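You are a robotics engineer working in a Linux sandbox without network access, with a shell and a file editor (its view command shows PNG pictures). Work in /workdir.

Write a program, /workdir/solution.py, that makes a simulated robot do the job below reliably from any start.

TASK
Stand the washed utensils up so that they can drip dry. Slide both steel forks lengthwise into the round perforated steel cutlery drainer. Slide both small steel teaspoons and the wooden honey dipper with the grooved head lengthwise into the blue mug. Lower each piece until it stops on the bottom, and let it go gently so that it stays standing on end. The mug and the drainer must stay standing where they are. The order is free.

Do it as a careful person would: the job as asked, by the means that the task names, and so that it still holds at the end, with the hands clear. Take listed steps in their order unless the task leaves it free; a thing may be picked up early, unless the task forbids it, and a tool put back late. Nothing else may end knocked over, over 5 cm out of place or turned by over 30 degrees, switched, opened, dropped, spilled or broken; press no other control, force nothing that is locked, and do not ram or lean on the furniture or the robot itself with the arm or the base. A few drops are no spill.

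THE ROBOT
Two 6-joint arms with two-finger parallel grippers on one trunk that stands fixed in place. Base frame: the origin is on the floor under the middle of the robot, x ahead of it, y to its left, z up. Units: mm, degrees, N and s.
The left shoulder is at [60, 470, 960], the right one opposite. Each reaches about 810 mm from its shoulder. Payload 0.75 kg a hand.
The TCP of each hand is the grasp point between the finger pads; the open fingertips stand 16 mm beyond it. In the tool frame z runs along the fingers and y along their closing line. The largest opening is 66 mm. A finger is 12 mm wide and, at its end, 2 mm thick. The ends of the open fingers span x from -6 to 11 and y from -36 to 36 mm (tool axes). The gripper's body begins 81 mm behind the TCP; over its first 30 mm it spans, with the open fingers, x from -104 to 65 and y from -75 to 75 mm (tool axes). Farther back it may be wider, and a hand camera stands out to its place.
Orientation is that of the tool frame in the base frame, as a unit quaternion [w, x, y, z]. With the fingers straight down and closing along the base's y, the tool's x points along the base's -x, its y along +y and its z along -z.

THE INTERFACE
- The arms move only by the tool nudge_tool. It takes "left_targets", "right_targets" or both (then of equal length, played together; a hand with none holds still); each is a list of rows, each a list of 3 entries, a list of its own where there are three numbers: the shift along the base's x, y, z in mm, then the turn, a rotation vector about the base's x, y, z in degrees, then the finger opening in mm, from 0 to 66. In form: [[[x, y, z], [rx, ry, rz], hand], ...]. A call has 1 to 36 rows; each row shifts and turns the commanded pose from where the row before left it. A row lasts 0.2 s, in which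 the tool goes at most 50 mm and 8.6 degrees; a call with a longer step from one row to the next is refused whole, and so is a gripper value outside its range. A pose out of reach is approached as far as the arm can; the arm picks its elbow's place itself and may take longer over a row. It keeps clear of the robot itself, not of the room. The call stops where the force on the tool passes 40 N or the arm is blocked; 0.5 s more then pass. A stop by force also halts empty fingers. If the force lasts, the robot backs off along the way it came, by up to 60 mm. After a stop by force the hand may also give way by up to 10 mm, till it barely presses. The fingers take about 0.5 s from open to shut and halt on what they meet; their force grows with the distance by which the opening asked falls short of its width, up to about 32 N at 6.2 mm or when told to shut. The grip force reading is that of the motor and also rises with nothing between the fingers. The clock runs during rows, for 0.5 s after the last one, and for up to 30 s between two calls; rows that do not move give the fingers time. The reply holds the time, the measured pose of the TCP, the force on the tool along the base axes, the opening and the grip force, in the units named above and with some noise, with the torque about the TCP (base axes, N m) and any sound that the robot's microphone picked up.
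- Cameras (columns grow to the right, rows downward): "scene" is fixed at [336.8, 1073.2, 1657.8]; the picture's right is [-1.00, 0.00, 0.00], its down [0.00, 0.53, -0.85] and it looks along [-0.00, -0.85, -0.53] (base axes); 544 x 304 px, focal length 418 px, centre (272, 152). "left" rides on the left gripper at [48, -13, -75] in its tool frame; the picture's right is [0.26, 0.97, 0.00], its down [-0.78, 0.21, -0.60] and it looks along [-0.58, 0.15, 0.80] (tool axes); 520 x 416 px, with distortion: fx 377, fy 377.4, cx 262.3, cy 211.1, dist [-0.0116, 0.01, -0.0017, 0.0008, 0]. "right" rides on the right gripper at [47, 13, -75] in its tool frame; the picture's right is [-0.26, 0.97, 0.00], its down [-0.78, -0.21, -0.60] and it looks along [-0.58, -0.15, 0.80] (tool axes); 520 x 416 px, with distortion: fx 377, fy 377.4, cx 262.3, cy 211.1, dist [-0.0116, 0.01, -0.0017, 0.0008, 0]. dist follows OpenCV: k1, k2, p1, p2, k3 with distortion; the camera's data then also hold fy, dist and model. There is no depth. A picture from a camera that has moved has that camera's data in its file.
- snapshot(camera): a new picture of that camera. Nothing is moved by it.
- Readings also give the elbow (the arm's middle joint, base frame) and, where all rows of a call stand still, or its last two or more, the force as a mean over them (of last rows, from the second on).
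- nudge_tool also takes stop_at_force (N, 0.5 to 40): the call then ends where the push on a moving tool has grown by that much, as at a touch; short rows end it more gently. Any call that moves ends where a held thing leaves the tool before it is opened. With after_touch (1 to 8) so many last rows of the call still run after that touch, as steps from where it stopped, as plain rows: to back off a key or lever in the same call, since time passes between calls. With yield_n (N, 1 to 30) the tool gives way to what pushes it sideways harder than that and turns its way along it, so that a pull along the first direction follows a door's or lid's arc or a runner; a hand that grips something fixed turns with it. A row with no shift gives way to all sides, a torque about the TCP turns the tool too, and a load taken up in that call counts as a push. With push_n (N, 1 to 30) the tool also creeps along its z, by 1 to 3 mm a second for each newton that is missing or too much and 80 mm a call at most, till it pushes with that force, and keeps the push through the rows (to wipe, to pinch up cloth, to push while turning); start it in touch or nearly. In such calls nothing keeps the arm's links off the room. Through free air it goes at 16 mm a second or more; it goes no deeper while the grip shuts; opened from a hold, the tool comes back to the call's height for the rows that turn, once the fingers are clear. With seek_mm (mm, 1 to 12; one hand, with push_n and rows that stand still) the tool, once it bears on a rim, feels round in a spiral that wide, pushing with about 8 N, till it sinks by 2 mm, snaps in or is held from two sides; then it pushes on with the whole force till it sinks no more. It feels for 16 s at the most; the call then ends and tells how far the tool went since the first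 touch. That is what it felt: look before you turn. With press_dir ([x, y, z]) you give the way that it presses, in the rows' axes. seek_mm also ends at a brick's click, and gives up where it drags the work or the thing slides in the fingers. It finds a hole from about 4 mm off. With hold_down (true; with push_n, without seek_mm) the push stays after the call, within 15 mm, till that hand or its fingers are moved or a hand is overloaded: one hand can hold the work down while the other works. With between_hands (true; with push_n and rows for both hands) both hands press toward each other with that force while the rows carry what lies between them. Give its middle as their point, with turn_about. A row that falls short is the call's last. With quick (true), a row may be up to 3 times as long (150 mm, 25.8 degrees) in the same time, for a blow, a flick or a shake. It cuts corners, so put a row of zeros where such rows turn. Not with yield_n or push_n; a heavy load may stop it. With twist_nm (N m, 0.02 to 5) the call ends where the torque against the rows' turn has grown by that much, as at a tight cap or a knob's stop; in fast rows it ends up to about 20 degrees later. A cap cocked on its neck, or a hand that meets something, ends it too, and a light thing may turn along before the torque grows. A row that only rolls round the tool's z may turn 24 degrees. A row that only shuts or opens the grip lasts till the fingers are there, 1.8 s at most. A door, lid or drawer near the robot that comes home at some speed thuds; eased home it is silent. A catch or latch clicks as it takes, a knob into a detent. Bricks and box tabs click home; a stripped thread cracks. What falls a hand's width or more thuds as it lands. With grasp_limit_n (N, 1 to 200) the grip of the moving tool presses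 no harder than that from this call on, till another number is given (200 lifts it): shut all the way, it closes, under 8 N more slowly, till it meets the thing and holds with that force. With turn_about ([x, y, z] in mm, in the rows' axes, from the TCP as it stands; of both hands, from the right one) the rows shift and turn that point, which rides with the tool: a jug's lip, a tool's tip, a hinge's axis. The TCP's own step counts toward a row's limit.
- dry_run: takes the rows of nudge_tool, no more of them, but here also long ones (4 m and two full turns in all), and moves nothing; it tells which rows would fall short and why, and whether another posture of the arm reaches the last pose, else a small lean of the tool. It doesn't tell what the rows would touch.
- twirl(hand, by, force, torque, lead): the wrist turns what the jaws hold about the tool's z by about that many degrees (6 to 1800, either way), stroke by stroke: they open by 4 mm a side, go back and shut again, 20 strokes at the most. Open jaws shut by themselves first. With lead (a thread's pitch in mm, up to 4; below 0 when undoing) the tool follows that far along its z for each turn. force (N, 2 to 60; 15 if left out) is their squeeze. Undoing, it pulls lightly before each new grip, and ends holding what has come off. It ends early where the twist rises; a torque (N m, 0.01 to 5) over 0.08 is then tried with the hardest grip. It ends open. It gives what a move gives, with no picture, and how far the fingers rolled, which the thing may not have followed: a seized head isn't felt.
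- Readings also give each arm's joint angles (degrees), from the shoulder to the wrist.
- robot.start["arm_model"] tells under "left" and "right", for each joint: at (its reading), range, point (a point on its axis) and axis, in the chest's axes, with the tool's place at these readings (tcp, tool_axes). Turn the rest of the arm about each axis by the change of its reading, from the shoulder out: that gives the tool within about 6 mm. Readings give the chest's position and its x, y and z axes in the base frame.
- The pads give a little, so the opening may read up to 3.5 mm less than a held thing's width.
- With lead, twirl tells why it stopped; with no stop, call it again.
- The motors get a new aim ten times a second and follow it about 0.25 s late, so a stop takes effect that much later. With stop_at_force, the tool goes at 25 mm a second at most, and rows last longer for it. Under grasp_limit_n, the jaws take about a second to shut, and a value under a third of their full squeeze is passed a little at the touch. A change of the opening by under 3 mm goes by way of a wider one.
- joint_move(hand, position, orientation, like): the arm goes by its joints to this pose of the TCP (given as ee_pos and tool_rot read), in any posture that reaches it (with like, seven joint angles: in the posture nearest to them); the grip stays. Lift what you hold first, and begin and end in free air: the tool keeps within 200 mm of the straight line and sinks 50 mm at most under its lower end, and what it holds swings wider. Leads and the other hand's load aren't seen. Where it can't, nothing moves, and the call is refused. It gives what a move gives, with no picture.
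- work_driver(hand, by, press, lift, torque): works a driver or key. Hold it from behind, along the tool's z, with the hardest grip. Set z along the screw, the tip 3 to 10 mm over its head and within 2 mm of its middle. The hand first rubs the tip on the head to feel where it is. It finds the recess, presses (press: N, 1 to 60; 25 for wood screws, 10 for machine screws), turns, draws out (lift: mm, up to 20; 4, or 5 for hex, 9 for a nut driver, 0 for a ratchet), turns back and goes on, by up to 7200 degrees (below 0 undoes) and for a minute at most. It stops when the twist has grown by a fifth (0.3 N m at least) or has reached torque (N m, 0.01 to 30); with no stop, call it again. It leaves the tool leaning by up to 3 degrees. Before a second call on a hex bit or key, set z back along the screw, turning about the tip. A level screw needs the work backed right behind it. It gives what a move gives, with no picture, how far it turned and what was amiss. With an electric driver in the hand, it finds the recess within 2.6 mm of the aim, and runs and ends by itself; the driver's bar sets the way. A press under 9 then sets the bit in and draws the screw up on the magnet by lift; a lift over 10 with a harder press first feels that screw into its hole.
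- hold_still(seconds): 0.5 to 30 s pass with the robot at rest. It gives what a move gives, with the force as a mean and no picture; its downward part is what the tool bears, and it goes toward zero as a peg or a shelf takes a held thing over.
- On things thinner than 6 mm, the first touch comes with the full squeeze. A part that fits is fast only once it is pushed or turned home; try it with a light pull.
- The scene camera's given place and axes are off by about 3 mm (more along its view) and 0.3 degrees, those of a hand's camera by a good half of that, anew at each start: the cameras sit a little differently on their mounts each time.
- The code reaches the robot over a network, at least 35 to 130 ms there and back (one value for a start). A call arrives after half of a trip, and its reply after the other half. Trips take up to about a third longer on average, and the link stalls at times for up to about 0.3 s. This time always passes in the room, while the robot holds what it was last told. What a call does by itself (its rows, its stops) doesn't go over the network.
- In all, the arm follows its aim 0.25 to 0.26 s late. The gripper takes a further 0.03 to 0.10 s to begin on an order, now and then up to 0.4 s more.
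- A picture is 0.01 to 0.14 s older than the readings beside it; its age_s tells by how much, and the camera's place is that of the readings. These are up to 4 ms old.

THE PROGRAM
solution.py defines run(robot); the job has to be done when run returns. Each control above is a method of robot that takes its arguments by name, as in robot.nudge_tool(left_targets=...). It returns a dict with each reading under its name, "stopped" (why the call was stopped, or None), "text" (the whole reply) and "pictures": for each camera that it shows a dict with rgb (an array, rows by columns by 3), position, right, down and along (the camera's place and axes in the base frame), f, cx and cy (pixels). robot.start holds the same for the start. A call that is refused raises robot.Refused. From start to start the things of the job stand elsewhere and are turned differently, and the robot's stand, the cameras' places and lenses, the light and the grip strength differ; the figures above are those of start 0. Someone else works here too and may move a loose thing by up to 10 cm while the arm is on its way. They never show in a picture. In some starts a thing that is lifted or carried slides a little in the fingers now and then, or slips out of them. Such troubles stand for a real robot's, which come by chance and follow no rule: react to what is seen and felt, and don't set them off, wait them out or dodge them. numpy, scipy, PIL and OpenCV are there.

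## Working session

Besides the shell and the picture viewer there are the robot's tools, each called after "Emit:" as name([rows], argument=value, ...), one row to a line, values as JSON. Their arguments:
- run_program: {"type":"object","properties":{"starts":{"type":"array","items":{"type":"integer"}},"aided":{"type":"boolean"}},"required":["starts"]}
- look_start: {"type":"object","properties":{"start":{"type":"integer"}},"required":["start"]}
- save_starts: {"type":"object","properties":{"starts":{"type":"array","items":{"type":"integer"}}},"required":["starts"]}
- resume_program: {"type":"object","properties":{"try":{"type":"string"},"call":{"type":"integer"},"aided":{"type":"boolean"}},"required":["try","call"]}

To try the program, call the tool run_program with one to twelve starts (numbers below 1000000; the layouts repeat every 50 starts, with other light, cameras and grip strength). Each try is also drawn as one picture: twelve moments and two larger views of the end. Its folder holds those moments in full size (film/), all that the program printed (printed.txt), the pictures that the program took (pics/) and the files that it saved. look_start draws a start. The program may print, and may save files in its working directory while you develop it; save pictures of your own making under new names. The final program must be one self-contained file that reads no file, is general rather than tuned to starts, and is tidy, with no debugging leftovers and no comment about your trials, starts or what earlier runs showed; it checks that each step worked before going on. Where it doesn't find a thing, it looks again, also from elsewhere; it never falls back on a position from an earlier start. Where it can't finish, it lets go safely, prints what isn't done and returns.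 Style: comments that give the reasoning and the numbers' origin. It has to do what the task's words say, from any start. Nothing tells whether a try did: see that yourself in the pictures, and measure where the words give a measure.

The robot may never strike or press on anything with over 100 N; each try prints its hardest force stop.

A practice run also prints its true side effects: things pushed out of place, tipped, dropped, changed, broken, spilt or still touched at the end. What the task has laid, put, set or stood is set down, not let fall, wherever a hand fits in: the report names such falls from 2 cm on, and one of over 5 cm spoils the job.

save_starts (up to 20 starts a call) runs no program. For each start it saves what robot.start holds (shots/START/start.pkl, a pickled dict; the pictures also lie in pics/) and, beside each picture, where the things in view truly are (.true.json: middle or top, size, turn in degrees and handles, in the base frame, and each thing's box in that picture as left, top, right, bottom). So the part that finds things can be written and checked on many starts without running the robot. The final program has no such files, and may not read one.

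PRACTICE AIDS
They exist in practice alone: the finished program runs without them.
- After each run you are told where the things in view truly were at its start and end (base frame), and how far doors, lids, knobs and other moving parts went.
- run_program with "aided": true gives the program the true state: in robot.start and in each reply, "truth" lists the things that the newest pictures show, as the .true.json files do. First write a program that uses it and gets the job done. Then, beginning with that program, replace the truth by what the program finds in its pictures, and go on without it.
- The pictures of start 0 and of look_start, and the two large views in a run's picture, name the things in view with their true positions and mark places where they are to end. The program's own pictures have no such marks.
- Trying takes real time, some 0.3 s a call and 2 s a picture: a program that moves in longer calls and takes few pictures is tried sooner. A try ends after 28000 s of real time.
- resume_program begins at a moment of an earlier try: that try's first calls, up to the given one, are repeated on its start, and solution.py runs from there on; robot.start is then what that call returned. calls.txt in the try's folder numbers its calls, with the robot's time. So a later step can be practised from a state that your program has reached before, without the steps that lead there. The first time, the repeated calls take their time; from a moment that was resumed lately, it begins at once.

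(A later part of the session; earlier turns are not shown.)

```bash
cd /workdir; cat src/60_job.py
```

```text
# ---------------------------------------------------------------- the job

# A sweep of each camera over its half of the worktop, 200 mm or more above it and short of the
# rack. The wrist turns widely so that all joint offsets show. Rows: x, y, z, heading, tilt, roll.
SURVEY = {
    "right": [(290, -250, 1130, 0, -12, 0), (300, -310, 1120, 50, -8, 0),
              (330, -330, 1100, 90, -12, 0), (350, -260, 1150, -45, -15, 0),
              (370, -250, 1180, -90, -25, 8), (480, -320, 1180, -120, -40, 5),
              (520, -290, 1230, -130, -55, 5), (410, -240, 1210, -115, -60, 10),
              (320, -110, 1200, -105, -50, 15)],
    "left": [(270, 230, 1130, 0, -12, 0), (270, 260, 1120, -50, -10, 0),
             (300, 280, 1100, -90, -15, 0), (290, 220, 1150, 45, -15, 0),
             (300, 220, 1180, 90, -25, -18), (300, 150, 1180, 105, -40, -18),
             (300, 50, 1200, 105, -50, -15), (300, 60, 1220, 100, -45, -35),
             (300, 0, 1220, 100, -60, -20)]}
PARKED = {"right": (300, -400, 1170, -100, -30, 0), "left": (300, 350, 1170, 100, -30, 0)}
# A sweep that has to be repeated is shifted, up or back, for other glints and hidden spots.
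SWEEP_SHIFTS = ((0, 0, 0), (-30, -40, 20), (-30, 40, 30))


def listed(row):
    return Pose(row[:3], hand_axes(*row[3:]))


class Job:
    """The steps of the job, and what is known about the things."""

    ATTEMPTS = 16  # five pieces, and eleven more tries for those that were moved or slipped
    SEEN = 0.2  # score from which a piece counts as seen standing; clutter stays under it

    def __init__(self, robot):
        self.right, self.left = self.arms = [Arm(robot, "right"), Arm(robot, "left")]
        self.drainer = Vessel("drainer", 57, 135, 132, ["fork", "fork"])
        self.mug = Vessel("mug", 38, 95, 90, ["teaspoon", "teaspoon", "honey dipper"])
        self.vessels = [self.drainer, self.mug]
        self.room = None
        self.lying = []  # what looked like a piece when the worktop was last searched
        self.tried = []  # each arm that went for a piece, with the piece as it lay
        self.redone = set()  # a vessel and a count: that piece was once put back over a doubt

    # -- getting about

    def other(self, arm):
        return self.left if arm is self.right else self.right

    def travel(self, arm, goal):
        arm.follow(self.room.route(arm, goal))

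    def park(self, arm):
        parked = listed(PARKED[arm.side])
        if np.linalg.norm(arm.tool.at - parked.at) > 40:
            self.travel(arm, parked)

    # -- looking

    def sweep(self, arm, shift):
        """Views from the survey poses; once the room is known, from those that are clear."""
        views = []
        arm.opening = arm.WIDE
        for row in SURVEY[arm.side]:
            pose = listed(row).shifted(shift)
            if self.room is None:
                path = arm.line(arm.tool, pose)
            else:
                path = self.room.clearance(arm, pose, arm.WIDE) > 10 and self.room.route(arm, pose)
            if path:
                arm.follow(path)
                views.append(arm.look())
        return views

    def survey(self):
        """Calibrates both arms, and finds the vessels, the rack and the pieces."""
        views = []
        self.left.move(Pose([250, 350, 1150], hand_axes(0)))  # out of the right hand's way
        for shift in SWEEP_SHIFTS:
            for arm in self.arms:
                views += self.sweep(arm, shift)
                arm.move(listed(PARKED[arm.side]))
                arm.wood = wood_warmth([view for view in views if view.arm is arm])
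            agreeing = Calibration(self.arms, views).solve()
            note("calibration", agreeing, self.right.errors, self.left.errors)
            # The rack hides the drainer from the left camera.
            self.drainer.rim = self.drainer.find([view for view in views if view.arm is self.right])
            self.mug.rim = self.mug.find(views)
            # Of some 3000 patches of grain, nearly all agree after a good calibration.
            if agreeing > 500 and all(vessel.rim is not None for vessel in self.vessels):
                plan = Plan(views, self.vessels)
                if plan.rack is not None:
                    break
        else:
            raise Setback("the worktop, the rack, the mug and the drainer were not all made out")
        self.mug.find_handle(views)
        self.room, self.lying = Room(self.arms, self.vessels, plan), plan.pieces(SHAPES)
        note("found", [(piece.shape.name, round(piece.score, 2), piece.middle) for piece in self.lying])

    def search(self, shift):
        """Finds the pieces on the worktop anew."""
        views = []
        for arm in self.arms:
            self.park(self.other(arm))
            views += self.sweep(arm, shift)
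        self.lying = Plan(views, self.vessels).pieces(SHAPES + FALLEN) if views else []
        note("found", [(piece.shape.name, round(piece.score, 2), piece.middle) for piece in self.lying])

    def views_of(self, arm, points, distances, fault, count):
        """Up to so many views of the points, from directions as far apart as is handy."""
        directions = []
        arm.opening = arm.WIDE

        def fault_or_same(offset):
            return fault(offset) + sum(8 * math.exp(-3 * np.linalg.norm(unit(offset) - direction))
                                       for direction in directions)

        for _ in range(count):
            outlooks = self.room.outlooks(arm, points, distances, fault_or_same)
            routes = (self.room.route(arm, pose) for pose in itertools.islice(outlooks, 8))
            path = next(filter(None, routes), None)
            if path:
                arm.follow(path)
                view = arm.look()
                directions.append(unit(view.camera().at - points.mean(axis=0)))
                note("looked", arm.side, view.camera().at - points.mean(axis=0), self.room.hidden(arm, view.camera(), points))
                yield view

    def inspect(self, arm, vessel):
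        """Looks into a vessel from three places, for its rim and for how the pieces stand."""
        self.park(self.other(arm))
        points = vessel.rim + np.vstack([vessel.ring[::6], 1.4 * vessel.ring[::6] + 50 * UP])
        views = list(self.views_of(arm, points, 2 * vessel.radius + np.array([90, 130]),
                                   lambda offset: 12 * np.linalg.norm(unit(offset)[:2]), 3))
        rim = vessel.find(views)
        if rim is None:
            raise Setback(f"the {vessel.name} is not to be seen from above")
        vessel.rim, vessel.seen_by = rim, arm
        vessel.find_contents(views)
        if vessel is self.mug:
            vessel.find_handle(views)
        note("inspected", vessel.name, vessel.rim, vessel.handle, [(piece.shape.name, round(piece.score, 2), piece.middle) for piece in vessel.contents])

    def watch(self, arm, vessel):
        """Measures how the piece hangs and where the rim is under it. Gives how far its head has
        drifted along the fingers since it was gripped, or None if it was not seen.

        Shut fingers blind the hand's own camera, so the other hand looks. The piece is moved a
        little between two pictures from each place, which tells it from what is behind it."""
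        watcher, start = self.other(arm), arm.tool
        stops = [arm.aim.shifted(10 * UP - 20 * level(bearing(start.axes[:, 2]))), arm.aim]
        points = np.vstack([start.out(arm.held.spine[10::5]), vessel.rim + vessel.ring[::12]])

        def fault(offset):  # a swing shows along the closing line, and the rim from above
            sight = unit(offset)
            return 4 * (1 - abs(sight @ start.axes[:, 1])) + ((sight[2] - 0.4) / 0.2) ** 2

        pairs, tools = [], [start]
        for before, stop in zip(self.views_of(watcher, points, (260, 330, 420), fault, 2), stops):
            arm.move(stop, step=8)
            pairs.append([before, watcher.look()])
            tools.append(arm.tool)
        self.park(watcher)
        rim = vessel.find(sum(pairs, []))
        if rim is not None and np.linalg.norm((rim - vessel.rim)[:2]) > 10:  # it has been moved
            vessel.rim = np.append(rim[:2], vessel.rim[2])
            if vessel is self.mug:
                vessel.find_handle(sum(pairs, []))
        held, aside = fit_hanging(list(vessel.changes(pairs, tools)), arm.held, start)
        note("watched", len(pairs), aside, held.score, held.spine[-1] - arm.held.spine[-1])
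        if held.score < 0.1:  # a piece scores over 0.2
            return None
        drift = (held.spine - arm.held.spine)[-1, 2] + aside @ start.axes[:, 2]
        arm.held, vessel.rim = held, vessel.rim - aside
        return drift

    # -- handling

    def pick(self, arm, piece, grasp):
        """Comes down on a lying piece, correcting by two close looks, and grips it."""
        shape = piece.shape
        arm.opening = PICK_OPENING
        self.travel(arm, approach(grasp, HOVER))
        for height in (22, 11):
            seen = fit_lying([arm.look()], shape, piece.pose.out([shape.length / 2, 0, 0]),
                             bearing(piece.pose.axes[:, 0]), known=True)
            note("refit", seen.score, seen.pose.at - piece.pose.at)
            if seen.score < 0.2:  # a piece scores over 0.3, bare wood about 0.1
                raise Setback(f"the {shape.name} is no longer where it was seen")
            piece, grasp = seen, seen.pose @ piece.pose.inverse() @ grasp
            arm.move(approach(grasp, height), step=10)
        held, slope = piece.moved(grasp.inverse()), abs(grasp.axes[2, 1])
        width = 2 * shape.section(shape.stations[np.abs(held.spine[:, 0]).argmin()])[0]
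        arm.sink(grasp, 20)
        # A rolled hand stands on one fingertip, which rises as it shuts, so the hand has to follow.
        for opening in (width + 12, width + 4) if slope > 0.02 else ():
            drop = slope * (arm.opening - opening) / 2
            arm.set_fingers(opening)
            arm.press(drop + 6)
            arm.ease(3)
            note("tap", drop, arm.tool.at - grasp.at)
        arm.set_fingers(0)
        note("gap", arm.gap, width)
        if not arm.SHUT < arm.gap < width + 4:
            raise Setback(f"the fingers shut to {arm.gap:.0f} mm on a handle of {width:.0f} mm")
        arm.held, arm.trail = held, [arm.tool]

    def lay(self, arm, pose):
        """Sets the held piece down flat, with the hand at that pose, and gives it as it lies."""
        arm.trail = [pose]
        arm.move(pose.shifted(11 * UP), step=6)
        arm.sink(pose, 10)
        piece, arm.held = arm.held.moved(pose), None
        arm.set_fingers(PICK_OPENING)
        arm.move(pose.shifted(HOVER * UP), step=12)
        return piece

    def take(self, arm, piece, vessel):
        """Grips a piece by its handle's end and raises it. If that end is hemmed in, the piece
        is first gripped farther along and laid where there is room."""
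        shape = piece.shape
        self.room.mind(self.lying)
        grasp = self.room.grasp(arm, piece, shape.grips, limit=3.0)
        if grasp is None:
            middle = self.room.grasp(arm, piece, shape.middles)
            if middle:
                self.pick(arm, piece, middle)
                start, spot = arm.tool, self.room.spot(arm)
                for pose in (start, spot):
                    arm.move(pose.shifted(HOP * UP), step=10)
                piece = self.lay(arm, spot)
            grasp = self.room.grasp(arm, piece, shape.grips)
        if grasp is None:
            raise Setback(f"there is no room for the {arm.side} hand at the {shape.name}")
        self.pick(arm, piece, grasp)
        ways = []
        for flank in (-1, 1):
            cost = 30 * self.room.stance(arm, vessel, flank)[1]
            path, toll = self.room.raising(arm, flank) if cost < math.inf else (None, 0)
            ways.append((cost + toll, path))
        path, gap = min(ways, key=lambda way: way[0])[1], arm.gap
        arm.trail += path or []
        arm.follow(path)
        if arm.gap < gap - 3:  # it would hang by the very edge of the pads
            raise Setback(f"the {shape.name} has rolled over in the fingers")

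    def poise(self, arm, vessel, swings, blocked):
        """Brings the held piece over the place where it is to stand, and gives that stance."""
        stance, _ = self.room.stance(arm, vessel, arm.model.flank(arm.tool), swings, blocked)
        if stance is None:
            raise Setback(f"there is no room for the {arm.side} hand at the {vessel.name}")
        self.travel(arm, stance.shifted((vessel.depth + ENTRY) * UP))
        return stance

    def lower(self, arm, vessel, stance):
        """Lowers the held piece till it stops, and gives its height over the bottom. The steps are
        shortest where the head passes the rim, since each takes out what the last was off by."""
        for height in [*vessel.depth + np.array([40, 22, 8, -4, -20]), 45, 25, 12]:
            arm.move(stance.shifted(height * UP), step=6)
            note("down", height, arm.tool.out(arm.held.spine[-1]) - arm.aim.out(arm.held.spine[-1]))
            if height < vessel.depth + 20 and arm.tool.at[2] - arm.aim.at[2] > 7:
                return arm.tool.at[2] - stance.at[2]
        # The bottom is known within 5 mm. A weak pinch gives way before the touch is felt, so the
        # hand goes no more than 8 mm past it.
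        return arm.sink(stance, 8)

    def place(self, arm, vessel):
        """Stands the held piece on the vessel's bottom. If it is stopped higher up, it is drawn
        out and tried at another spot."""
        swings, blocked = False, []
        for _ in range(5):
            self.poise(arm, vessel, swings, blocked)
            held, rim = arm.held, vessel.rim
            drift = self.watch(arm, vessel)
            # A sound grip seems to drift by up to 10 mm. After more, the piece hangs by the very
            # ends of the fingers; if these point upward, the bottom would push it out of them.
            doubtful = drift is None or (drift > 11 and arm.tool.axes[2, 2] > 0)
            if doubtful and (vessel, len(vessel.contents)) not in self.redone:
                self.redone.add((vessel, len(vessel.contents)))  # the next time, go by feel
                raise Setback(f"the {held.shape.name} is not seen to be held as it was gripped")
            swung = arm.held.pose.axes[:, 0] @ held.pose.axes[:, 0] < math.cos(math.radians(10))
            swings = swings or swung
            if swung or np.linalg.norm(vessel.rim - rim) > 15:
                continue
            stance = self.poise(arm, vessel, swings, blocked)
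            if self.lower(arm, vessel, stance) < 8 + 3 * len(blocked):
                break
            note("BLOCKED")
            blocked.append(stance.out(arm.held.spine[-1]) - vessel.rim)
            arm.move(stance.shifted((vessel.depth + ENTRY) * UP), step=10)
        else:
            raise Setback(f"the {arm.held.shape.name} did not get to the {vessel.name}'s bottom")
        vessel.contents.append(arm.held.moved(arm.tool.shifted(-vessel.rim)))
        arm.held = None
        for opening in (arm.gap + 4, RELEASE_OPENING):  # it settles while the fingers guide it
            arm.set_fingers(opening)
        arm.move(drawn_back(arm.tool), step=8)

    def withdraw(self, arm):
        """Straight up: out of a vessel, or off a piece on the worktop."""
        rise = COUNTER + 190 - arm.held.moved(arm.tool).spine[-1, 2] if arm.held else 0
        rise = max(rise, COUNTER + FINGERTIP + HOVER - arm.tool.at[2])
        steps = (arm.tool.shifted(height * UP) for height in np.arange(0, max(1, rise), 10))
        arm.follow(list(itertools.takewhile(lambda pose: arm.model.room(pose) > 0, steps)))

    def put_back(self, arm):
        """Lays the held piece down again, by the way that it was raised."""
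        spine = arm.held.spine
        offs = [np.abs(pose.out(spine) - arm.tool.out(spine)).max() for pose in arm.trail]
        if min(offs) < 25:  # it is still on that way
            del arm.trail[np.argmin(offs) + 1:]
        else:
            self.withdraw(arm)
            self.travel(arm, arm.trail[-1].shifted(10 * UP))
        arm.follow([pose.shifted(10 * UP) for pose in reversed(arm.trail)])
        self.lay(arm, arm.trail[0])

    def recover(self, arm, vessel):
        """Empties the hand safely after a setback, and looks where things now are."""
        vessel.seen_by, lost = None, None
        if arm.held and arm.gap >= arm.SHUT:
            self.put_back(arm)
        else:
            lost, arm.held = arm.held and arm.held.moved(arm.tool.shifted(-vessel.rim)), None
            arm.set_fingers(max(arm.gap, RELEASE_OPENING))
            self.withdraw(arm)
        if lost and np.linalg.norm(lost.spine[-1, :2]) < vessel.radius + 30:  # it may have gone in
            vessel.contents.append(lost)
            self.inspect(arm, vessel)
            self.strike_off(lost.shape.name)
        self.search(SWEEP_SHIFTS[0])

    def let_go(self, arm):
        """The last resort: lowers what is held until it bears on something, and opens."""
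        held, arm.held, arm.aim = arm.held, None, arm.tool
        if held and arm.gap >= arm.SHUT:
            arm.sink(arm.tool.shifted((COUNTER - held.moved(arm.tool).lowest()) * UP), 5)
            arm.set_fingers(RELEASE_OPENING)
            arm.move(drawn_back(arm.tool), step=8)

    # -- keeping count

    def missing(self, least=-math.inf):
        """What is not in its vessel, counting only the pieces with at least that score."""
        return [(name, vessel) for vessel in self.vessels for name in (
            Counter(vessel.wanted) - Counter(piece.shape.name for piece in vessel.contents
                                             if piece.score >= least)).elements()]

    def strike_off(self, name):
        """No longer counts a piece of that name that was not seen standing, if there is one."""
        for vessel in self.vessels:
            unseen = [piece for piece in vessel.contents
                      if piece.shape.name == name and piece.score < self.SEEN]
            if unseen:
                vessel.contents.remove(min(unseen, key=lambda piece: piece.score))

    def choose(self):
        """The next arm, piece and vessel, or None. The forks go first, which makes room round the
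        dipper; a place that was tried before waits, and is given up after four tries."""
        choices = []
        for (order, (name, vessel)), piece, arm in itertools.product(
                enumerate(self.missing()), self.lying, self.arms):
            tries = [by for by, other in self.tried if piece.overlaps(other)]
            reach = np.linalg.norm(piece.middle - arm.model.shoulder)
            # Clutter scores up to 0.24, but where a piece has been a fainter find counts too.
            likely = piece.shape.name == name and (piece.score > 0.24 or tries) and len(tries) < 4
            # With its fingers down a hand gets about 600 mm out; the left can't pass the rack.
            if likely and reach < 620 and (arm is self.right or vessel is self.mug):
                cost = 10 * len(tries) + 0.2 * tries.count(arm) + order - piece.score + reach / 1000
                choices.append((cost, (arm, piece, vessel)))
        return min(choices, key=lambda choice: choice[0], default=(0, None))[1]

    def next_step(self):
        """Like choose, but searches the worktop again if there is nothing to choose from. A piece
        that was not plainly seen standing is searched for too, once, in case it fell out."""
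        for shift in SWEEP_SHIFTS:
            if self.choose() or not self.missing(self.SEEN):
                break
            self.search(shift)
            for name in {piece.shape.name for piece in self.lying if piece.score > 0.33}:
                self.strike_off(name)
            if not self.missing():
                break
        return self.choose()

    def report(self):
        missing = self.missing()
        for name, vessel in missing:
            print(f"Not done: a {name} is not standing in the {vessel.name}.")
        for name, vessel in Counter(self.missing(self.SEEN)) - Counter(missing):
            print(f"A {name} was set down in the {vessel.name}, but does not show plainly there.")
        if not missing:
            print("All five pieces were stood up.")

    def attempt(self, arm, piece, vessel):
        self.tried.append((arm, piece))
        self.lying.remove(piece)
        note("=====", piece.shape.name, arm.side, piece.middle, piece.score)
        self.park(self.other(arm))
        if vessel.seen_by is not arm:
            self.inspect(arm, vessel)
        self.take(arm, piece, vessel)
        self.place(arm, vessel)
        self.inspect(arm, vessel)

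    def work(self):
        self.survey()
        steps = iter(partial(persist, self.next_step), None)
        for arm, piece, vessel in itertools.islice(steps, self.ATTEMPTS):
            try:
                self.attempt(arm, piece, vessel)
            except Setback as setback:
                note("SETBACK", setback, arm.gap)
                print(f"Setback: {setback}.")
                try:
                    persist(self.recover, arm, vessel)
                except Setback:
                    self.let_go(arm)
                    self.recover(arm, vessel)
        for arm in self.arms:
            persist(self.park, arm)


def persist(step, *arguments):
    """Gives a step three tries; the last setback is passed on."""
    for _ in range(2):
        try:
            return step(*arguments)
        except Setback as setback:
            print(f"Setback: {setback}.")
    return step(*arguments)


def run(robot):
    job = Job(robot)
    try:
        job.work()
    except Exception as trouble:  # whatever ends the work, the hands have to be emptied safely
        _tb.print_exc()  # DEV
        print(f"Giving up: {trouble}.")
        for arm, step in itertools.product(job.arms, (job.let_go, job.park)):
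            with contextlib.suppress(Setback):
                persist(step, arm)
    job.report()
```

```bash
cd /workdir; cat src/50_room.py
```

```text
# ---------------------------------------------------------------- planning

class Room:
    """What stands on the worktop, and hand poses and routes that keep clear of it."""

    RACK_TOP = COUNTER + 400  # the rack with plates standing in its upper tier
    # Boxes round the kitchen's fittings, as measured from the worktop's front left corner.
    FITTINGS = np.array([[(205, 20, 0), (900, 900, 1500)],  # the door frame and its wall
                         [(265, -2000, 550), (900, 20, 1500)],  # the wall cupboards
                         [(360, -500, 0), (900, -400, 260)],  # the pot of cooking utensils
                         [(425, -620, 0), (900, -500, 220)],  # the wire caddy
                         [(370, -1100, 0), (900, -940, 550)]])  # the tap

    def __init__(self, arms, vessels, plan):
        self.arms, self.vessels = arms, vessels
        self.from_rack, self.rack_front = plan.distances(plan.rack), plan.points[plan.rack, 0].min()
        self.off_worktop = plan.distances(plan.morph(plan.bare, cv2.MORPH_CLOSE, 150))
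        self.fittings = self.FITTINGS + plan.corner()
        self.mind([])

    def mind(self, pieces):
        """Takes these as the pieces that lie about, but for the doubtful finds."""
        self.taken = np.vstack([piece.balls()[:, :3] for piece in pieces if piece.score > 0.26]
                               + [np.zeros(3)])

    def from_pieces(self, points):
        return cdist(points, self.taken).min()

    def from_fittings(self, points):
        nearest = np.clip(points, self.fittings[:, :1], self.fittings[:, 1:])
        return np.linalg.norm(points - nearest, axis=-1).min(axis=0)

    def from_other(self, arm, points):
        """Each point's distance from the other arm."""
        body = next(other.body for other in self.arms if other is not arm)
        return (cdist(points, body[:, :3]) - body[:, 3]).min(axis=1)

    def clearance(self, arm, pose, opening, loaded=True):
        """Least distance of the arm and its load from anything; only the fingers and the load,
        whose spheres are the small ones, may touch the worktop and what lies on it."""
        balls = arm.balls(pose, opening)
        if loaded and arm.held:
            balls = np.vstack([balls, arm.held.moved(pose).balls()])
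        at, radius = balls[:, :3], balls[:, 3]
        # The lying pieces and the folded cloth beside the rack are some 20 mm high.
        covered = ((cdist(at[:, :2], self.taken[::4, :2]).min(axis=1) < 30)
                   | (at[:, 0] > self.rack_front + 20))
        gaps = [np.maximum(self.from_rack(at), at[:, 2] - self.RACK_TOP) - radius,
                self.from_fittings(at) - radius,
                (at[:, 2] - COUNTER - 20 * covered - radius)[radius > 16]]
        gaps += [vessel.distance(at) - radius for vessel in self.vessels]
        gaps.append(self.from_other(arm, at) - radius - 25)  # either arm may sag by 10 mm or more
        return min(gap.min() for gap in gaps)

    def toll(self, arm, path, limit, floor=12.0):
        """What a path costs in length and risk; infinite if it is barred or costs over limit.
        A load stays `floor` mm over the worktop. It may come as near to things as its ends are."""
        opening, ends = arm.gap if arm.held else arm.opening, (arm.tool, path[-1])
        room = min(4.0, *(arm.model.room(end) - 1 for end in ends))
        # Steps are 7 degrees or so; a joint that jumps by 25 is flipping over.
        if any(arm.model.room(pose) < room for pose in path) or np.abs(np.diff(
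                [arm.model.joints(pose) for pose in [arm.tool] + path], axis=0)).max() > 25:
            return math.inf
        need, cost = min(12.0, *(self.clearance(arm, end, opening) - 3 for end in ends)), len(path)
        if arm.held:
            floor = min(floor, *(arm.held.moved(end).lowest() - COUNTER - 3 for end in ends))
        for pose in path:
            clearance = self.clearance(arm, pose, opening)
            cost += (max(0, 30 - clearance) / 7) ** 2
            if arm.held:
                # A piece that slips out must land where it can be picked up again.
                load = arm.held.moved(pose)
                cost += np.clip(self.off_worktop(load.middle) + 90, 0, 120) / 8
                cost += math.inf if load.spine[:, 2].min() < COUNTER + floor else 0
            if clearance < need or cost >= limit:
                return math.inf
        return cost

    def route(self, arm, goal):
        """The cheapest of some detours, upward and along x, that is clear; or None."""
        start = arm.tool
        paths = [arm.line(start, goal)]
        turns = [start.axes, paths[0][len(paths[0]) // 2].axes, goal.axes]
        if not arm.held:  # pointing away from the shoulder, the hand can change its flank
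            outward = bearing((start.at + goal.at) / 2 - arm.model.shoulder)
            turns.insert(2, hand_axes(outward + 180, -57))
        for rise, back, pair in itertools.product(
                (-60, 0, 60, 130), (0, -50, 50, 130),
                itertools.combinations_with_replacement(turns, 2)):
            height = max(start.at[2], goal.at[2]) + rise
            stops = [start] + [Pose([end.at[0] - back, end.at[1], max(height, end.at[2])], axes)
                               for end, axes in zip((start, goal), pair)] + [goal]
            if min(map(arm.model.room, stops[1:3])) > min(3, arm.model.room(start) - 1):
                paths.append(sum(map(arm.line, stops, stops[1:]), []))
        best, least = None, math.inf
        for path in sorted(paths, key=len):
            cost = self.toll(arm, path, least) if len(path) < least else math.inf
            if cost < least:
                best, least = path, cost
        return best

    def grasp(self, arm, piece, grips, limit=math.inf):
        """The hand at one of those places along a piece; None if none costs less than limit.

        Upright fingers bear along the handle and hold it rigidly; tipped ones pinch it at a
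        corner, so the hand leans only as far as its body needs to clear its neighbours."""
        best, least = None, limit
        for x, tilt, roll in itertools.product(grips, (0, -5, 5, -10), range(-24, 25, 4)):
            # Any roll raises one fingertip, which then barely catches the edge of a flat handle.
            wide, _, high = piece.shape.section(x)
            raised = (2 * wide + 2) * math.sin(math.radians(roll)) / high
            cost = ((tilt / 4) ** 2 + (4 * raised) ** 2 + 4 * piece.shape.flatness * (roll != 0)
                    + ((x - grips[0]) / (0.4 * grips[0])) ** 2)
            way = [approach(piece.hand(x, tilt, roll), height) for height in (0, HOVER)]
            if cost >= least or min(map(arm.model.room, way)) < 5:
                continue
            clearance = min(self.clearance(arm, step, PICK_OPENING) for step in way)
            closing = way[0].out(np.linspace([0, -16, FINGERTIP], [0, 16, FINGERTIP], 5))
            cost += (max(0, 14 - clearance) / 3) ** 2 + max(0, 12 - self.from_pieces(closing))
            if clearance > 4 and cost < least:
                best, least = way[0], cost
                told = (x, tilt, roll, clearance, cost)  # DEV
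        note("grasp", piece.shape.name, *(told if best else ["none"]))
        return best

    def spot(self, arm):
        """The nearest hand pose that has the held piece on open worktop, its handle's end free."""
        start = arm.tool
        best, least = start, math.inf
        for yaw, shift in itertools.product((0, -30, 30, -60, 60, -90, 90), disc(140, 15)):
            pose = Pose(start.at + shift, turn("z", yaw) @ start.axes)
            piece = arm.held.moved(pose)
            # The weight acts short of the last fifth, so only that may reach past an edge.
            overhang = self.off_worktop(piece.spine)
            most, body = overhang.max(), overhang[:40].max()
            cost = (np.linalg.norm(shift) / 40 + abs(yaw) / 20
                    + (max(0, 30 - self.from_pieces(piece.spine)) / 6) ** 2
                    + max(0, most + 10) / 5 + (max(0, body + 35) / 10) ** 2)
            if body > -15 or cost >= least:
                continue
            hand = piece.hand(piece.shape.grips[0])
            way = arm.line(start.shifted(HOP * UP), pose.shifted(HOP * UP)) + [pose]
            cost += (max(0, 22 - self.clearance(arm, hand, PICK_OPENING, loaded=False)) / 4) ** 2
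            if (cost < least and min(map(arm.model.room, way + [hand])) > 6
                    and min(self.clearance(arm, step, PICK_OPENING) for step in way) > 4):
                best, least = pose, cost
        note("spot", best.at - start.at, to_rotvec(best.axes @ start.axes.T)[2], least)
        return best

    def raising(self, arm, flank):
        """A path that stands the held piece up like a ladder, its head just over the worktop and
        off the other pieces, and turns it until the hand is on that flank; then its cost.

        A piece picked off the worktop is pinched by the last 3 mm of the fingers. Held level, its
        weight can swing it down or draw it out of them; held upright, it can only slide along."""
        start, held, lying = arm.tool, arm.held, arm.held.moved(arm.tool)
        along, floor = level(bearing(lying.pose.axes[:, 0])), lying.lowest()

        def pose(share, yaw, roll, delay, drag):
            rise = share ** delay
            axes = (turn("z", share * yaw) @ from_rotvec(rise * 88 * np.cross(UP, along))
                    @ from_rotvec(rise * roll * along) @ start.axes)
            piece = held.moved(Pose(start.at, axes))
            shift = lying.spine[-1] + share * drag - piece.spine[-1]
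            shift[2] = floor + 2 + 38 * rise ** 5 - piece.lowest()  # 40 mm clears the other pieces
            return Pose(start.at + shift, axes)

        ways = []
        for drag in [share * (lying.spine[0] - lying.spine[-1]) + [inward, 0, 0]
                     for share in (0, 0.5, 1) for inward in (0, -50, 50, 90)]:
            track = lying.spine[-1] + np.outer(np.linspace(0, 0.9, 12), drag)
            risk = (2 * max(0, 22 - self.from_pieces(track)) + np.linalg.norm(drag) / 20
                    + max(0, self.off_worktop(track[-1]) + 90) / 2)
            for yaw, roll in itertools.product(range(-260, 261, 20), (0, -40, 40)):
                end = pose(1, yaw, roll, 1, drag)
                if (arm.model.flank(end) == flank and arm.model.room(end) > 10
                        and self.clearance(arm, end, arm.gap) > 15):
                    ways += [(risk + abs(roll) / 10, 14 + abs(yaw) // 10, (yaw, roll, delay, drag))
                             for delay in (1, 2)]
        best, least = None, math.inf
        for risk, count, way in sorted(ways, key=lambda entry: entry[0] + entry[1]):
            if risk + count < least and arm.model.room(pose(0.5, *way)) > 4:
                path = [pose(share, *way) for share in np.linspace(0, 1, count + 1)[1:]]
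                risk += sum(2 * max(0, 12 - self.from_pieces(held.moved(step).balls()[:, :3]))
                            for step in path)
                cost = risk + self.toll(arm, path, least - risk, -math.inf)
                if cost < least:
                    best, least = path, cost
                    told = way  # DEV
        note("raising", flank, *(told + (least,) if best else ["none"]))
        return best, least

    def hidden(self, arm, camera, points):
        """The share of the points that the fingers, the rack or the other arm hide."""
        rays = np.linspace(camera.at, points, 20)
        seen = arm.lens.sample(arm.lens.free, arm.lens.pixels(points[None], camera))[0]
        seen *= self.from_rack(rays).min(axis=0) > 0
        seen *= self.from_other(arm, rays.reshape(-1, 3)).reshape(len(rays), -1).min(axis=0) > 0
        return 1 - seen.mean()

    def outlooks(self, arm, points, distances, fault):
        """Hand poses from which the camera has the points well in view, the best first.

        fault(offset) tells how badly a camera at that offset from their middle would do."""
        here, eye, middle = arm.model.joints(arm.tool), arm.lens.eye(), points.mean(axis=0)
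        # Rays through the part of the picture that lies between the open fingers.
        spots, poses = np.array([(0, 0, 1), (0, -0.2, 1), (-0.2, -0.1, 1), (0.2, -0.1, 1)]), []
        for turns in itertools.product(range(0, 360, 15), range(-20, -111, -15), (0, -25, 25)):
            axes = hand_axes(*turns)
            for distance, spot in itertools.product(distances, spots):
                pose = Pose(middle - axes @ eye.out(distance * spot), axes)
                cost = fault(pose.out(eye.at) - middle) + distance / 150
                if cost < 12 and arm.model.room(pose) > 8:
                    cost += (12 * self.hidden(arm, pose @ eye, points)
                             + np.linalg.norm(arm.model.joints(pose) - here) / 150)
                    poses.append((cost, pose))
        return (pose for cost, pose in sorted(poses, key=lambda entry: entry[0])
                if cost < 18 and self.clearance(arm, pose, arm.WIDE) > 25)

    def stance(self, arm, vessel, flank, swings=False, blocked=()):
        """Of the ways to stand the held piece, the best that the hand can come down to and draw
        back from: its pose, or None, and its cost."""
        here, best, least = arm.tool.axes, None, math.inf
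        ways = ways_to_stand(arm, vessel, flank, swings, blocked)
        for cost, pose in sorted(ways, key=lambda entry: entry[0]):
            if cost >= least:
                break
            way = [pose.shifted(height * UP) for height in (0, 30, 60, vessel.depth + ENTRY)]
            way.append(drawn_back(pose))
            room = min(map(arm.model.room, way))
            if room < 6 or self.clearance(arm, pose, RELEASE_OPENING, loaded=False) < 1:
                continue
            clearance = min(self.clearance(arm, step, RELEASE_OPENING, loaded=False)
                            for step in way)
            cost += ((max(0, 14 - clearance) / 5) ** 2.5 + (max(0, 20 - room) / 12) ** 2
                     + (np.linalg.norm(to_rotvec(pose.axes @ here.T)) / 100) ** 0.5)
            if clearance > 1 and cost < least:
                best, least = pose, cost
                said = pose.told + (clearance, room)  # DEV
        note("stance", flank, *(said + (least,) if best else ["none"]))
        return best, least


def ways_to_stand(arm, vessel, flank, swings, blocked):
    """Yields the hand poses on that flank that have the held piece as it may stand, with costs.

    The head is on the bottom and the handle just short of the rim, if possible flat against it,
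    so the piece neither falls nor rolls when let go. The straight way down to there is clear of
    the wall and of the pieces already standing. A piece that swings in the pinch can be made to
    lean only sideways. The head keeps away from the blocked places."""
    held = arm.held
    tip, balls = held.spine[-1], held.balls()
    in_hand = frame(unit(held.spine[0] - tip), -held.pose.axes[:, 2])
    # One sphere far away stands in for the contents of an empty vessel.
    others = np.vstack([piece.balls() for piece in vessel.contents] + [[500, 0, 0, 0]])
    blocked = np.reshape(blocked, (-1, 3))[:, :2]
    # A handle that bore on the rim would tip the light drainer, so 5 degrees are left to spare.
    spare = vessel.depth / 12
    berth = vessel.inside / 2 - 10  # the gap between pieces that there is room for: 8 or 17 mm
    for heading, aside, lean in itertools.product(
            range(-132, 133, 12), (90, 270) if swings else range(0, 360, 30),
            (9, 12, 15, 19, 23, 28)):
        toward = heading + aside
        axes = from_rotvec(lean * level(toward + 90)) @ frame(UP, level(heading)) @ in_hand.T
        central = Pose(vessel.rim - vessel.depth * UP - axes @ tip, axes)
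        if arm.model.room(central) < 0 or arm.model.flank(central) != flank:
            continue
        body = central.out(balls[:, :3]) - vessel.rim
        run = body[np.abs(body[:, 2]).argmin()] @ level(toward)
        # Coming down, each part passes everything that is above its final place.
        over = np.maximum(body[:, None, 2] - others[:, 2], 0)
        # Leant edgewise, a flat handle rolls on the rim, and a fork spins on its outer tine.
        edgewise, tines = abs(level(aside)[1]), held.shape.rows[-1, 1] / 3.5
        drawback = 2 * held.shape.flatness * edgewise + (tines * edgewise ** 2) ** 2
        if not vessel.contents:  # the side toward the shoulder is kept free for the next piece
            drawback += 3 * max(0, level(toward) @ unit(arm.model.shoulder - vessel.rim))
        for askew in (0, -8, 8, -16, 16):
            foot = (vessel.inside - spare) * level(toward + askew) - run * level(toward)
            flat = body[:, :2] + foot[:2]
            wall = vessel.inside - np.linalg.norm(flat, axis=1) - balls[:, 3]
            wall = wall[body[:, 2] < 30 - vessel.depth].min()
            apart = np.min(np.hypot(cdist(flat, others[:, :2]), over) - others[:, 3] - balls[:, 3:])
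            # A foot half a head's width from the middle leaves room for the next one, yet leans
            # too much to be jolted over. Behind the middle, it leans so much that it slides.
            out = foot @ level(toward)
            cost = (drawback + (askew / 14) ** 2
                    + ((out - 14) / 12) ** 2 + (max(0, -2 - out) / 2) ** 2
                    + (max(0, 8 - wall) / 2) ** 2  # twice what the head's place may be off by
                    + 4 * max(0, 1 - apart / berth) ** 2
                    + np.maximum(0, 12 - np.linalg.norm(blocked - foot[:2], axis=1)).sum())
            pose = central.shifted(foot); pose.told = (heading, aside, askew, lean, foot, wall, apart); yield cost, pose; continue  # DEV
            yield cost, central.shifted(foot)
```

```bash
cd /workdir; cat src/40_arm.py; cat src/10_geometry.py
```

```text
# ---------------------------------------------------------------- moving one arm

class Setback(Exception):
    """A step did not work out; the message says what was seen or felt."""


def hand_axes(heading, tilt=0.0, roll=0.0):
    """Fingers down with the camera looking toward heading, then tipped that way and rolled."""
    return turn("z", heading) @ turn("x", roll) @ turn("y", 180 - tilt)


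def approach(grasp, height):
    """The hand so high over a grasp. Till the last 11 mm a rolled hand comes along its slant,
    which keeps the piece in sight between the fingers."""
    closing = grasp.axes[:, 1]
    return grasp.shifted(height * UP - max(0, height - 11) * closing[2] * closing)


def drawn_back(pose):
    """The hand once its open fingers are off the handle of a standing piece."""
    return pose.shifted(-40 * pose.axes[:, 2] + 15 * UP)


class Arm:
    """One arm, moved in calibrated poses."""

    # How far each joint trails its command through friction, in degrees: half the gap between
    # its readings when it comes to the same command from either side.
    FRICTION = np.array([0.15, 0.95, 0.43, 0.18, 0.23, 0.2])
    WIDE = 66.0
    SHUT = 0.8  # empty fingers read 0, and a handle pinched across its thickness 1.7 mm

    def __init__(self, robot, side):
        self.robot, self.side, self.model = robot, side, Kinematics(side, robot.start)
        self.errors = np.zeros(12)  # see Calibration
        self.wood = 0.0  # the worktop's warmth in this camera
        self.opening = self.WIDE
        self.held = None  # the piece in the fingers, in tool axes
        self.trail = []  # the poses by which it was raised from the worktop
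        self.lead = np.zeros(6)  # the part of FRICTION that the command is now ahead by
        self.read(robot.start)
        self.aim = self.tool
        self.lens = View(robot.start["pictures"][side], self)  # tells what open fingers hide

    def read(self, reply):
        w, x, y, z = reply[self.side + "_tool_rot"]
        self.reading = Pose(reply[self.side + "_ee_pos"],
                            Rotation.from_quat([x, y, z, w]).as_matrix())
        self.gap, self.force = reply[self.side + "_finger_gap"], reply[self.side + "_contact_force"]
        self.body = self.balls(self.tool, self.gap)

    @property
    def tool(self):
        return self.model.pose(self.model.joints(self.reading) + self.errors[:6])

    def line(self, start, goal, step=30.0):
        """Poses along a straight line. The hand turns as it would if all joints moved evenly,
        which keeps the wrist from passing through its stops."""
        first, last = self.model.joints(start), self.model.joints(goal)
        count = int(max(np.linalg.norm(goal.at - start.at) / step, np.abs(last - first).max() / 7))
        return [Pose(start.at + (goal.at - start.at) * share,
                     self.model.pose(first + (last - first) * share).axes)
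                for share in np.linspace(0, 1, count + 2)[1:]]

    def follow(self, poses, onward=False):
        """Moves through the poses. Rows count from where the hand is read to be, which takes out
        its sag; with onward they count from the last aim, so that a touch shows as a lag."""
        if poses is None:
            raise Setback(f"the {self.side} arm has no clear way to go")
        joints = self.model.joints(self.aim if onward else self.tool) - self.errors[:6]
        last, rows = self.model.pose(joints + self.lead), []
        for self.aim in poses:
            step = self.model.joints(self.aim) - self.errors[:6] - joints
            joints = joints + step
            # Each joint is led by its friction in the way it goes, fully from a step of 0.1 on.
            self.lead = self.FRICTION * np.clip(self.lead / self.FRICTION + step / 0.1, -1, 1)
            command = self.model.pose(joints + self.lead)
            shift, twist = command.at - last.at, to_rotvec(command.axes @ last.axes.T)
            # A row may go 50 mm and 8.6 degrees at the most.
            parts = int(max(np.linalg.norm(shift) / 49, np.linalg.norm(twist) / 8.5)) + 1
            rows += [[(shift / parts).tolist(), (twist / parts).tolist(), self.opening]] * parts
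            last = command
        self.send(rows + self.still(1))

    def still(self, count):
        return [[[0, 0, 0], [0, 0, 0], self.opening]] * count

    def send(self, rows):
        """Plays rows, 36 to a call. A refusal, a stop or a lost piece is a setback."""
        for first in range(0, len(rows), 36):
            try:
                reply = self.robot.nudge_tool(**{self.side + "_targets": rows[first:first + 36]})
            except self.robot.Refused as refusal:
                raise Setback(f"a move of the {self.side} arm was refused: {refusal}") from None
            self.read(reply)
            if reply["stopped"]:
                self.aim = self.tool
                raise Setback(f"the {self.side} arm was stopped: {reply['stopped']}")
            if self.held and self.gap < self.SHUT:
                raise Setback(f"the {self.held.shape.name} has slipped out of the fingers")

    def move(self, goal, step=30.0, onward=False):
        self.follow(self.line(self.aim if onward else self.tool, goal, step), onward)

    def set_fingers(self, opening):
        self.opening = min(float(opening), self.WIDE)
        self.send(self.still(3))

    def look(self):
        return View(self.robot.snapshot(camera=self.side)["pictures"][self.side], self)

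    def sink(self, goal, beyond):
        """Feels down from just over the goal, at most `beyond` mm past it, and gives the height
        over the goal at which the hand stopped. Joint friction, up to 9 N on the way down, drowns
        a light touch in the force reading, so that is told by the hand lagging behind its steps."""
        heights, lags = [self.tool.at[2] - goal.at[2]], []
        while heights[-1] > -beyond and sum(lags) < 12:
            self.move(self.aim.shifted(-2.5 * UP), onward=True)
            heights.append(self.tool.at[2] - goal.at[2])
            lags.append(2.5 + heights[-1] - heights[-2])
            # A joint that reverses can stick for two steps, so an early touch has to last three.
            stalled = sum(lags[-2:]) > 3.8 and (heights[-1] < 5 or sum(lags[-3:]) > 6.3)
            if stalled or self.force[2] > 18:
                break
        note("sink", np.array(heights), self.tool.at - goal.at, sum(lags))
        self.ease(max(0, sum(lags[-3:])))
        return heights[-1]

    def press(self, depth):
        """Lowers the command alone, wherever the hand is."""
        self.send([[[0, 0, -float(depth)], [0, 0, 0], self.opening]] + self.still(2))

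    def ease(self, lag):
        """Stops pressing, since fingers that shut under load jam, yet lifts nothing: takes back the
        lag, and then up to 4.5 mm of the friction's play till the force reads next to nothing."""
        for rise in (lag, 1.5, 1.5, 1.5):
            self.press(-rise)
            if self.force[2] < 3:
                break

    def balls(self, pose, opening):
        """Spheres (x, y, z, radius) round the hand and forearm at a pose."""
        fingers = np.add([(1, -3, 10, 6), (0, -2, -6, 11), (-11, 7, -28, 11), (11, 7, -28, 11),
                          (-16, 12, -55, 15), (16, 12, -55, 15)], [0, opening / 2, 0, 0])
        half = np.vstack([fingers, (-9, 62, -93, 17), (9, 62, -93, 17), (0, 28, -95, 24)])  # rail
        hand = np.vstack([half, half * [1, -1, 1, 1],
                          (45, 0, -97, 27), (-45, 0, -108, 30), (-85, 0, -106, 28),  # camera mounts
                          (0, 0, -145, 42), (0, 0, -200, 42)])  # motor and wrist
        wrist = pose.out([0, 0, -self.model.HAND])
        q = self.model.joints(pose)
        toward_elbow = -(turn("z", self.model.sign * q[0]) @ turn("y", q[1] + q[2]))[:, 2]
        forearm = wrist + np.outer([60, 120, 180, 240, 300], toward_elbow)
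        return np.column_stack([np.vstack([pose.out(hand[:, :3]), forearm]),
                                np.append(hand[:, 3], np.full(5, 38))])
# ---------------------------------------------------------------- geometry

UP = np.array([0.0, 0.0, 1.0])
COUNTER = 900.0  # worktop height; every grasp confirms it by touch
REACH = np.array([150.0, -540.0]), np.array([750.0, 420.0])  # the corners of what is searched
FINGERTIP = 16.0  # fingertips beyond the TCP, from the robot's data sheet
HOVER = 50.0  # fingertips over a piece for the close look: all of a fork is then in the picture
HOP = 30.0  # a piece that is only moved aside is lifted just over the others
ENTRY = 60.0  # a hanging piece's head over the rim, as high as the handles that stand there
PICK_OPENING = 30.0  # 9 mm to spare each side of the widest handle, yet fits between two forks
RELEASE_OPENING = 24.0  # frees the widest handle, yet stays off the ones standing beside it


def turn(axis, degrees):
    """Rotation matrix about "x", "y" or "z"."""
    c, s = math.cos(math.radians(degrees)), math.sin(math.radians(degrees))
    i, j = {"x": (1, 2), "y": (2, 0), "z": (0, 1)}[axis]
    matrix = np.eye(3)
    matrix[i, i], matrix[i, j], matrix[j, i], matrix[j, j] = c, -s, s, c
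    return matrix


def from_rotvec(degrees):
    return Rotation.from_rotvec(degrees, degrees=True).as_matrix()


def to_rotvec(matrix):
    return Rotation.from_matrix(matrix).as_rotvec(degrees=True)


def times(matrices, vectors):
    """Each matrix times its own vector."""
    return np.einsum("nij,nj->ni", matrices, vectors)


def unit(vectors):
    return vectors / (np.linalg.norm(vectors, axis=-1, keepdims=True) + 1e-12)


def level(degrees):
    """Horizontal unit vector(s) with that bearing."""
    angle = np.radians(degrees)
    return np.stack([np.cos(angle), np.sin(angle), np.zeros_like(angle)], axis=-1)


def disc(radius, spacing):
    """Level points that fill a circle round the origin evenly."""
    return np.vstack([reach * level(np.linspace(0, 360, int(6.3 * reach / spacing) + 1, False))
                      for reach in np.arange(0, radius, spacing)])


def bearing(vector):
    """Its direction seen from above, from x toward y."""
    return math.degrees(math.atan2(vector[1], vector[0]))


def frame(x, toward):
    """Axes with that x, and with z as near to `toward` as can be."""
    y = unit(np.cross(toward, x))
    return np.column_stack([x, y, np.cross(x, y)])


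class Pose:
    """A frame: its origin and its axes (as columns) in the parent frame."""

    def __init__(self, at, axes):
        self.at, self.axes = np.asarray(at, float), axes

    def __matmul__(self, other):
        return Pose(self.out(other.at), self.axes @ other.axes)

    def inverse(self):
        return Pose(-self.at @ self.axes, self.axes.T)

    def out(self, points):
        return np.asarray(points, float) @ self.axes.T + self.at

    def into(self, points):
        return (np.asarray(points, float) - self.at) @ self.axes

    def shifted(self, by):
        return Pose(self.at + by, self.axes)


class Kinematics:
    """Closed-form model of one arm. Link lengths are those of robot.start["arm_model"]."""

    UPPER_ARM = np.array([60.0, 0.0, 300.0])
    FOREARM = 300.0
    HAND = 199.8

    def __init__(self, side, start):
        model = start["arm_model"][side]
        self.sign = 1.0 if side == "right" else -1.0  # the left arm mirrors the right
        self.shoulder = np.add(model["point"][1], start["chest position"])
        # The third of the seven listed joints is locked.
        self.low, self.high = np.delete(model["range"], 2, axis=0).T

    def pose(self, q):
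        upper = turn("z", self.sign * q[0]) @ turn("y", q[1])
        fore = upper @ turn("y", q[2])
        axes = fore @ turn("z", self.sign * q[3]) @ turn("y", q[4]) @ turn("z", self.sign * q[5])
        wrist = self.shoulder + upper @ self.UPPER_ARM + fore[:, 2] * self.FOREARM
        return Pose(wrist + axes[:, 2] * self.HAND, axes)

    def joints(self, pose):
        """Elbow-up joint angles for a tool pose; beyond reach, those of the stretched arm."""
        wrist = pose.at - pose.axes[:, 2] * self.HAND - self.shoulder
        upper, fore = np.linalg.norm(self.UPPER_ARM), self.FOREARM
        cosine = min(1.0, max(-1.0, (wrist @ wrist - upper ** 2 - fore ** 2) / (2 * upper * fore)))
        bend = math.acos(cosine)
        crank = math.atan2(self.UPPER_ARM[0], self.UPPER_ARM[2])
        waist = bearing(wrist)
        lift = math.degrees(math.atan2(math.hypot(*wrist[:2]), wrist[2]) - crank
                            - math.atan2(fore * math.sin(bend), upper + fore * cosine))
        elbow = math.degrees(bend + crank)
        rest = (turn("z", waist) @ turn("y", lift + elbow)).T @ pose.axes
        return np.array([self.sign * waist, lift, elbow, self.sign * bearing(rest[:, 2]),
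                         math.degrees(math.acos(min(1.0, max(-1.0, rest[2, 2])))),
                         self.sign * bearing([-rest[2, 0], rest[2, 1]])])

    def room(self, pose):
        """Degrees left to the nearest joint limit, straight wrist or stretched elbow. At 30
        degrees the elbow has only 8 mm of reach to spare, and the arm's sag can use that up."""
        q = self.joints(pose)
        return min((q - self.low).min(), (self.high - q).min(), q[2] - 30.0, q[4] - 12.0)

    def flank(self, pose):
        """To which side of the arm the fingers point, as 1 or -1. With a piece upright, the
        wrist's stops keep the hand from getting to the other side."""
        return math.copysign(1, self.joints(pose)[3])
```

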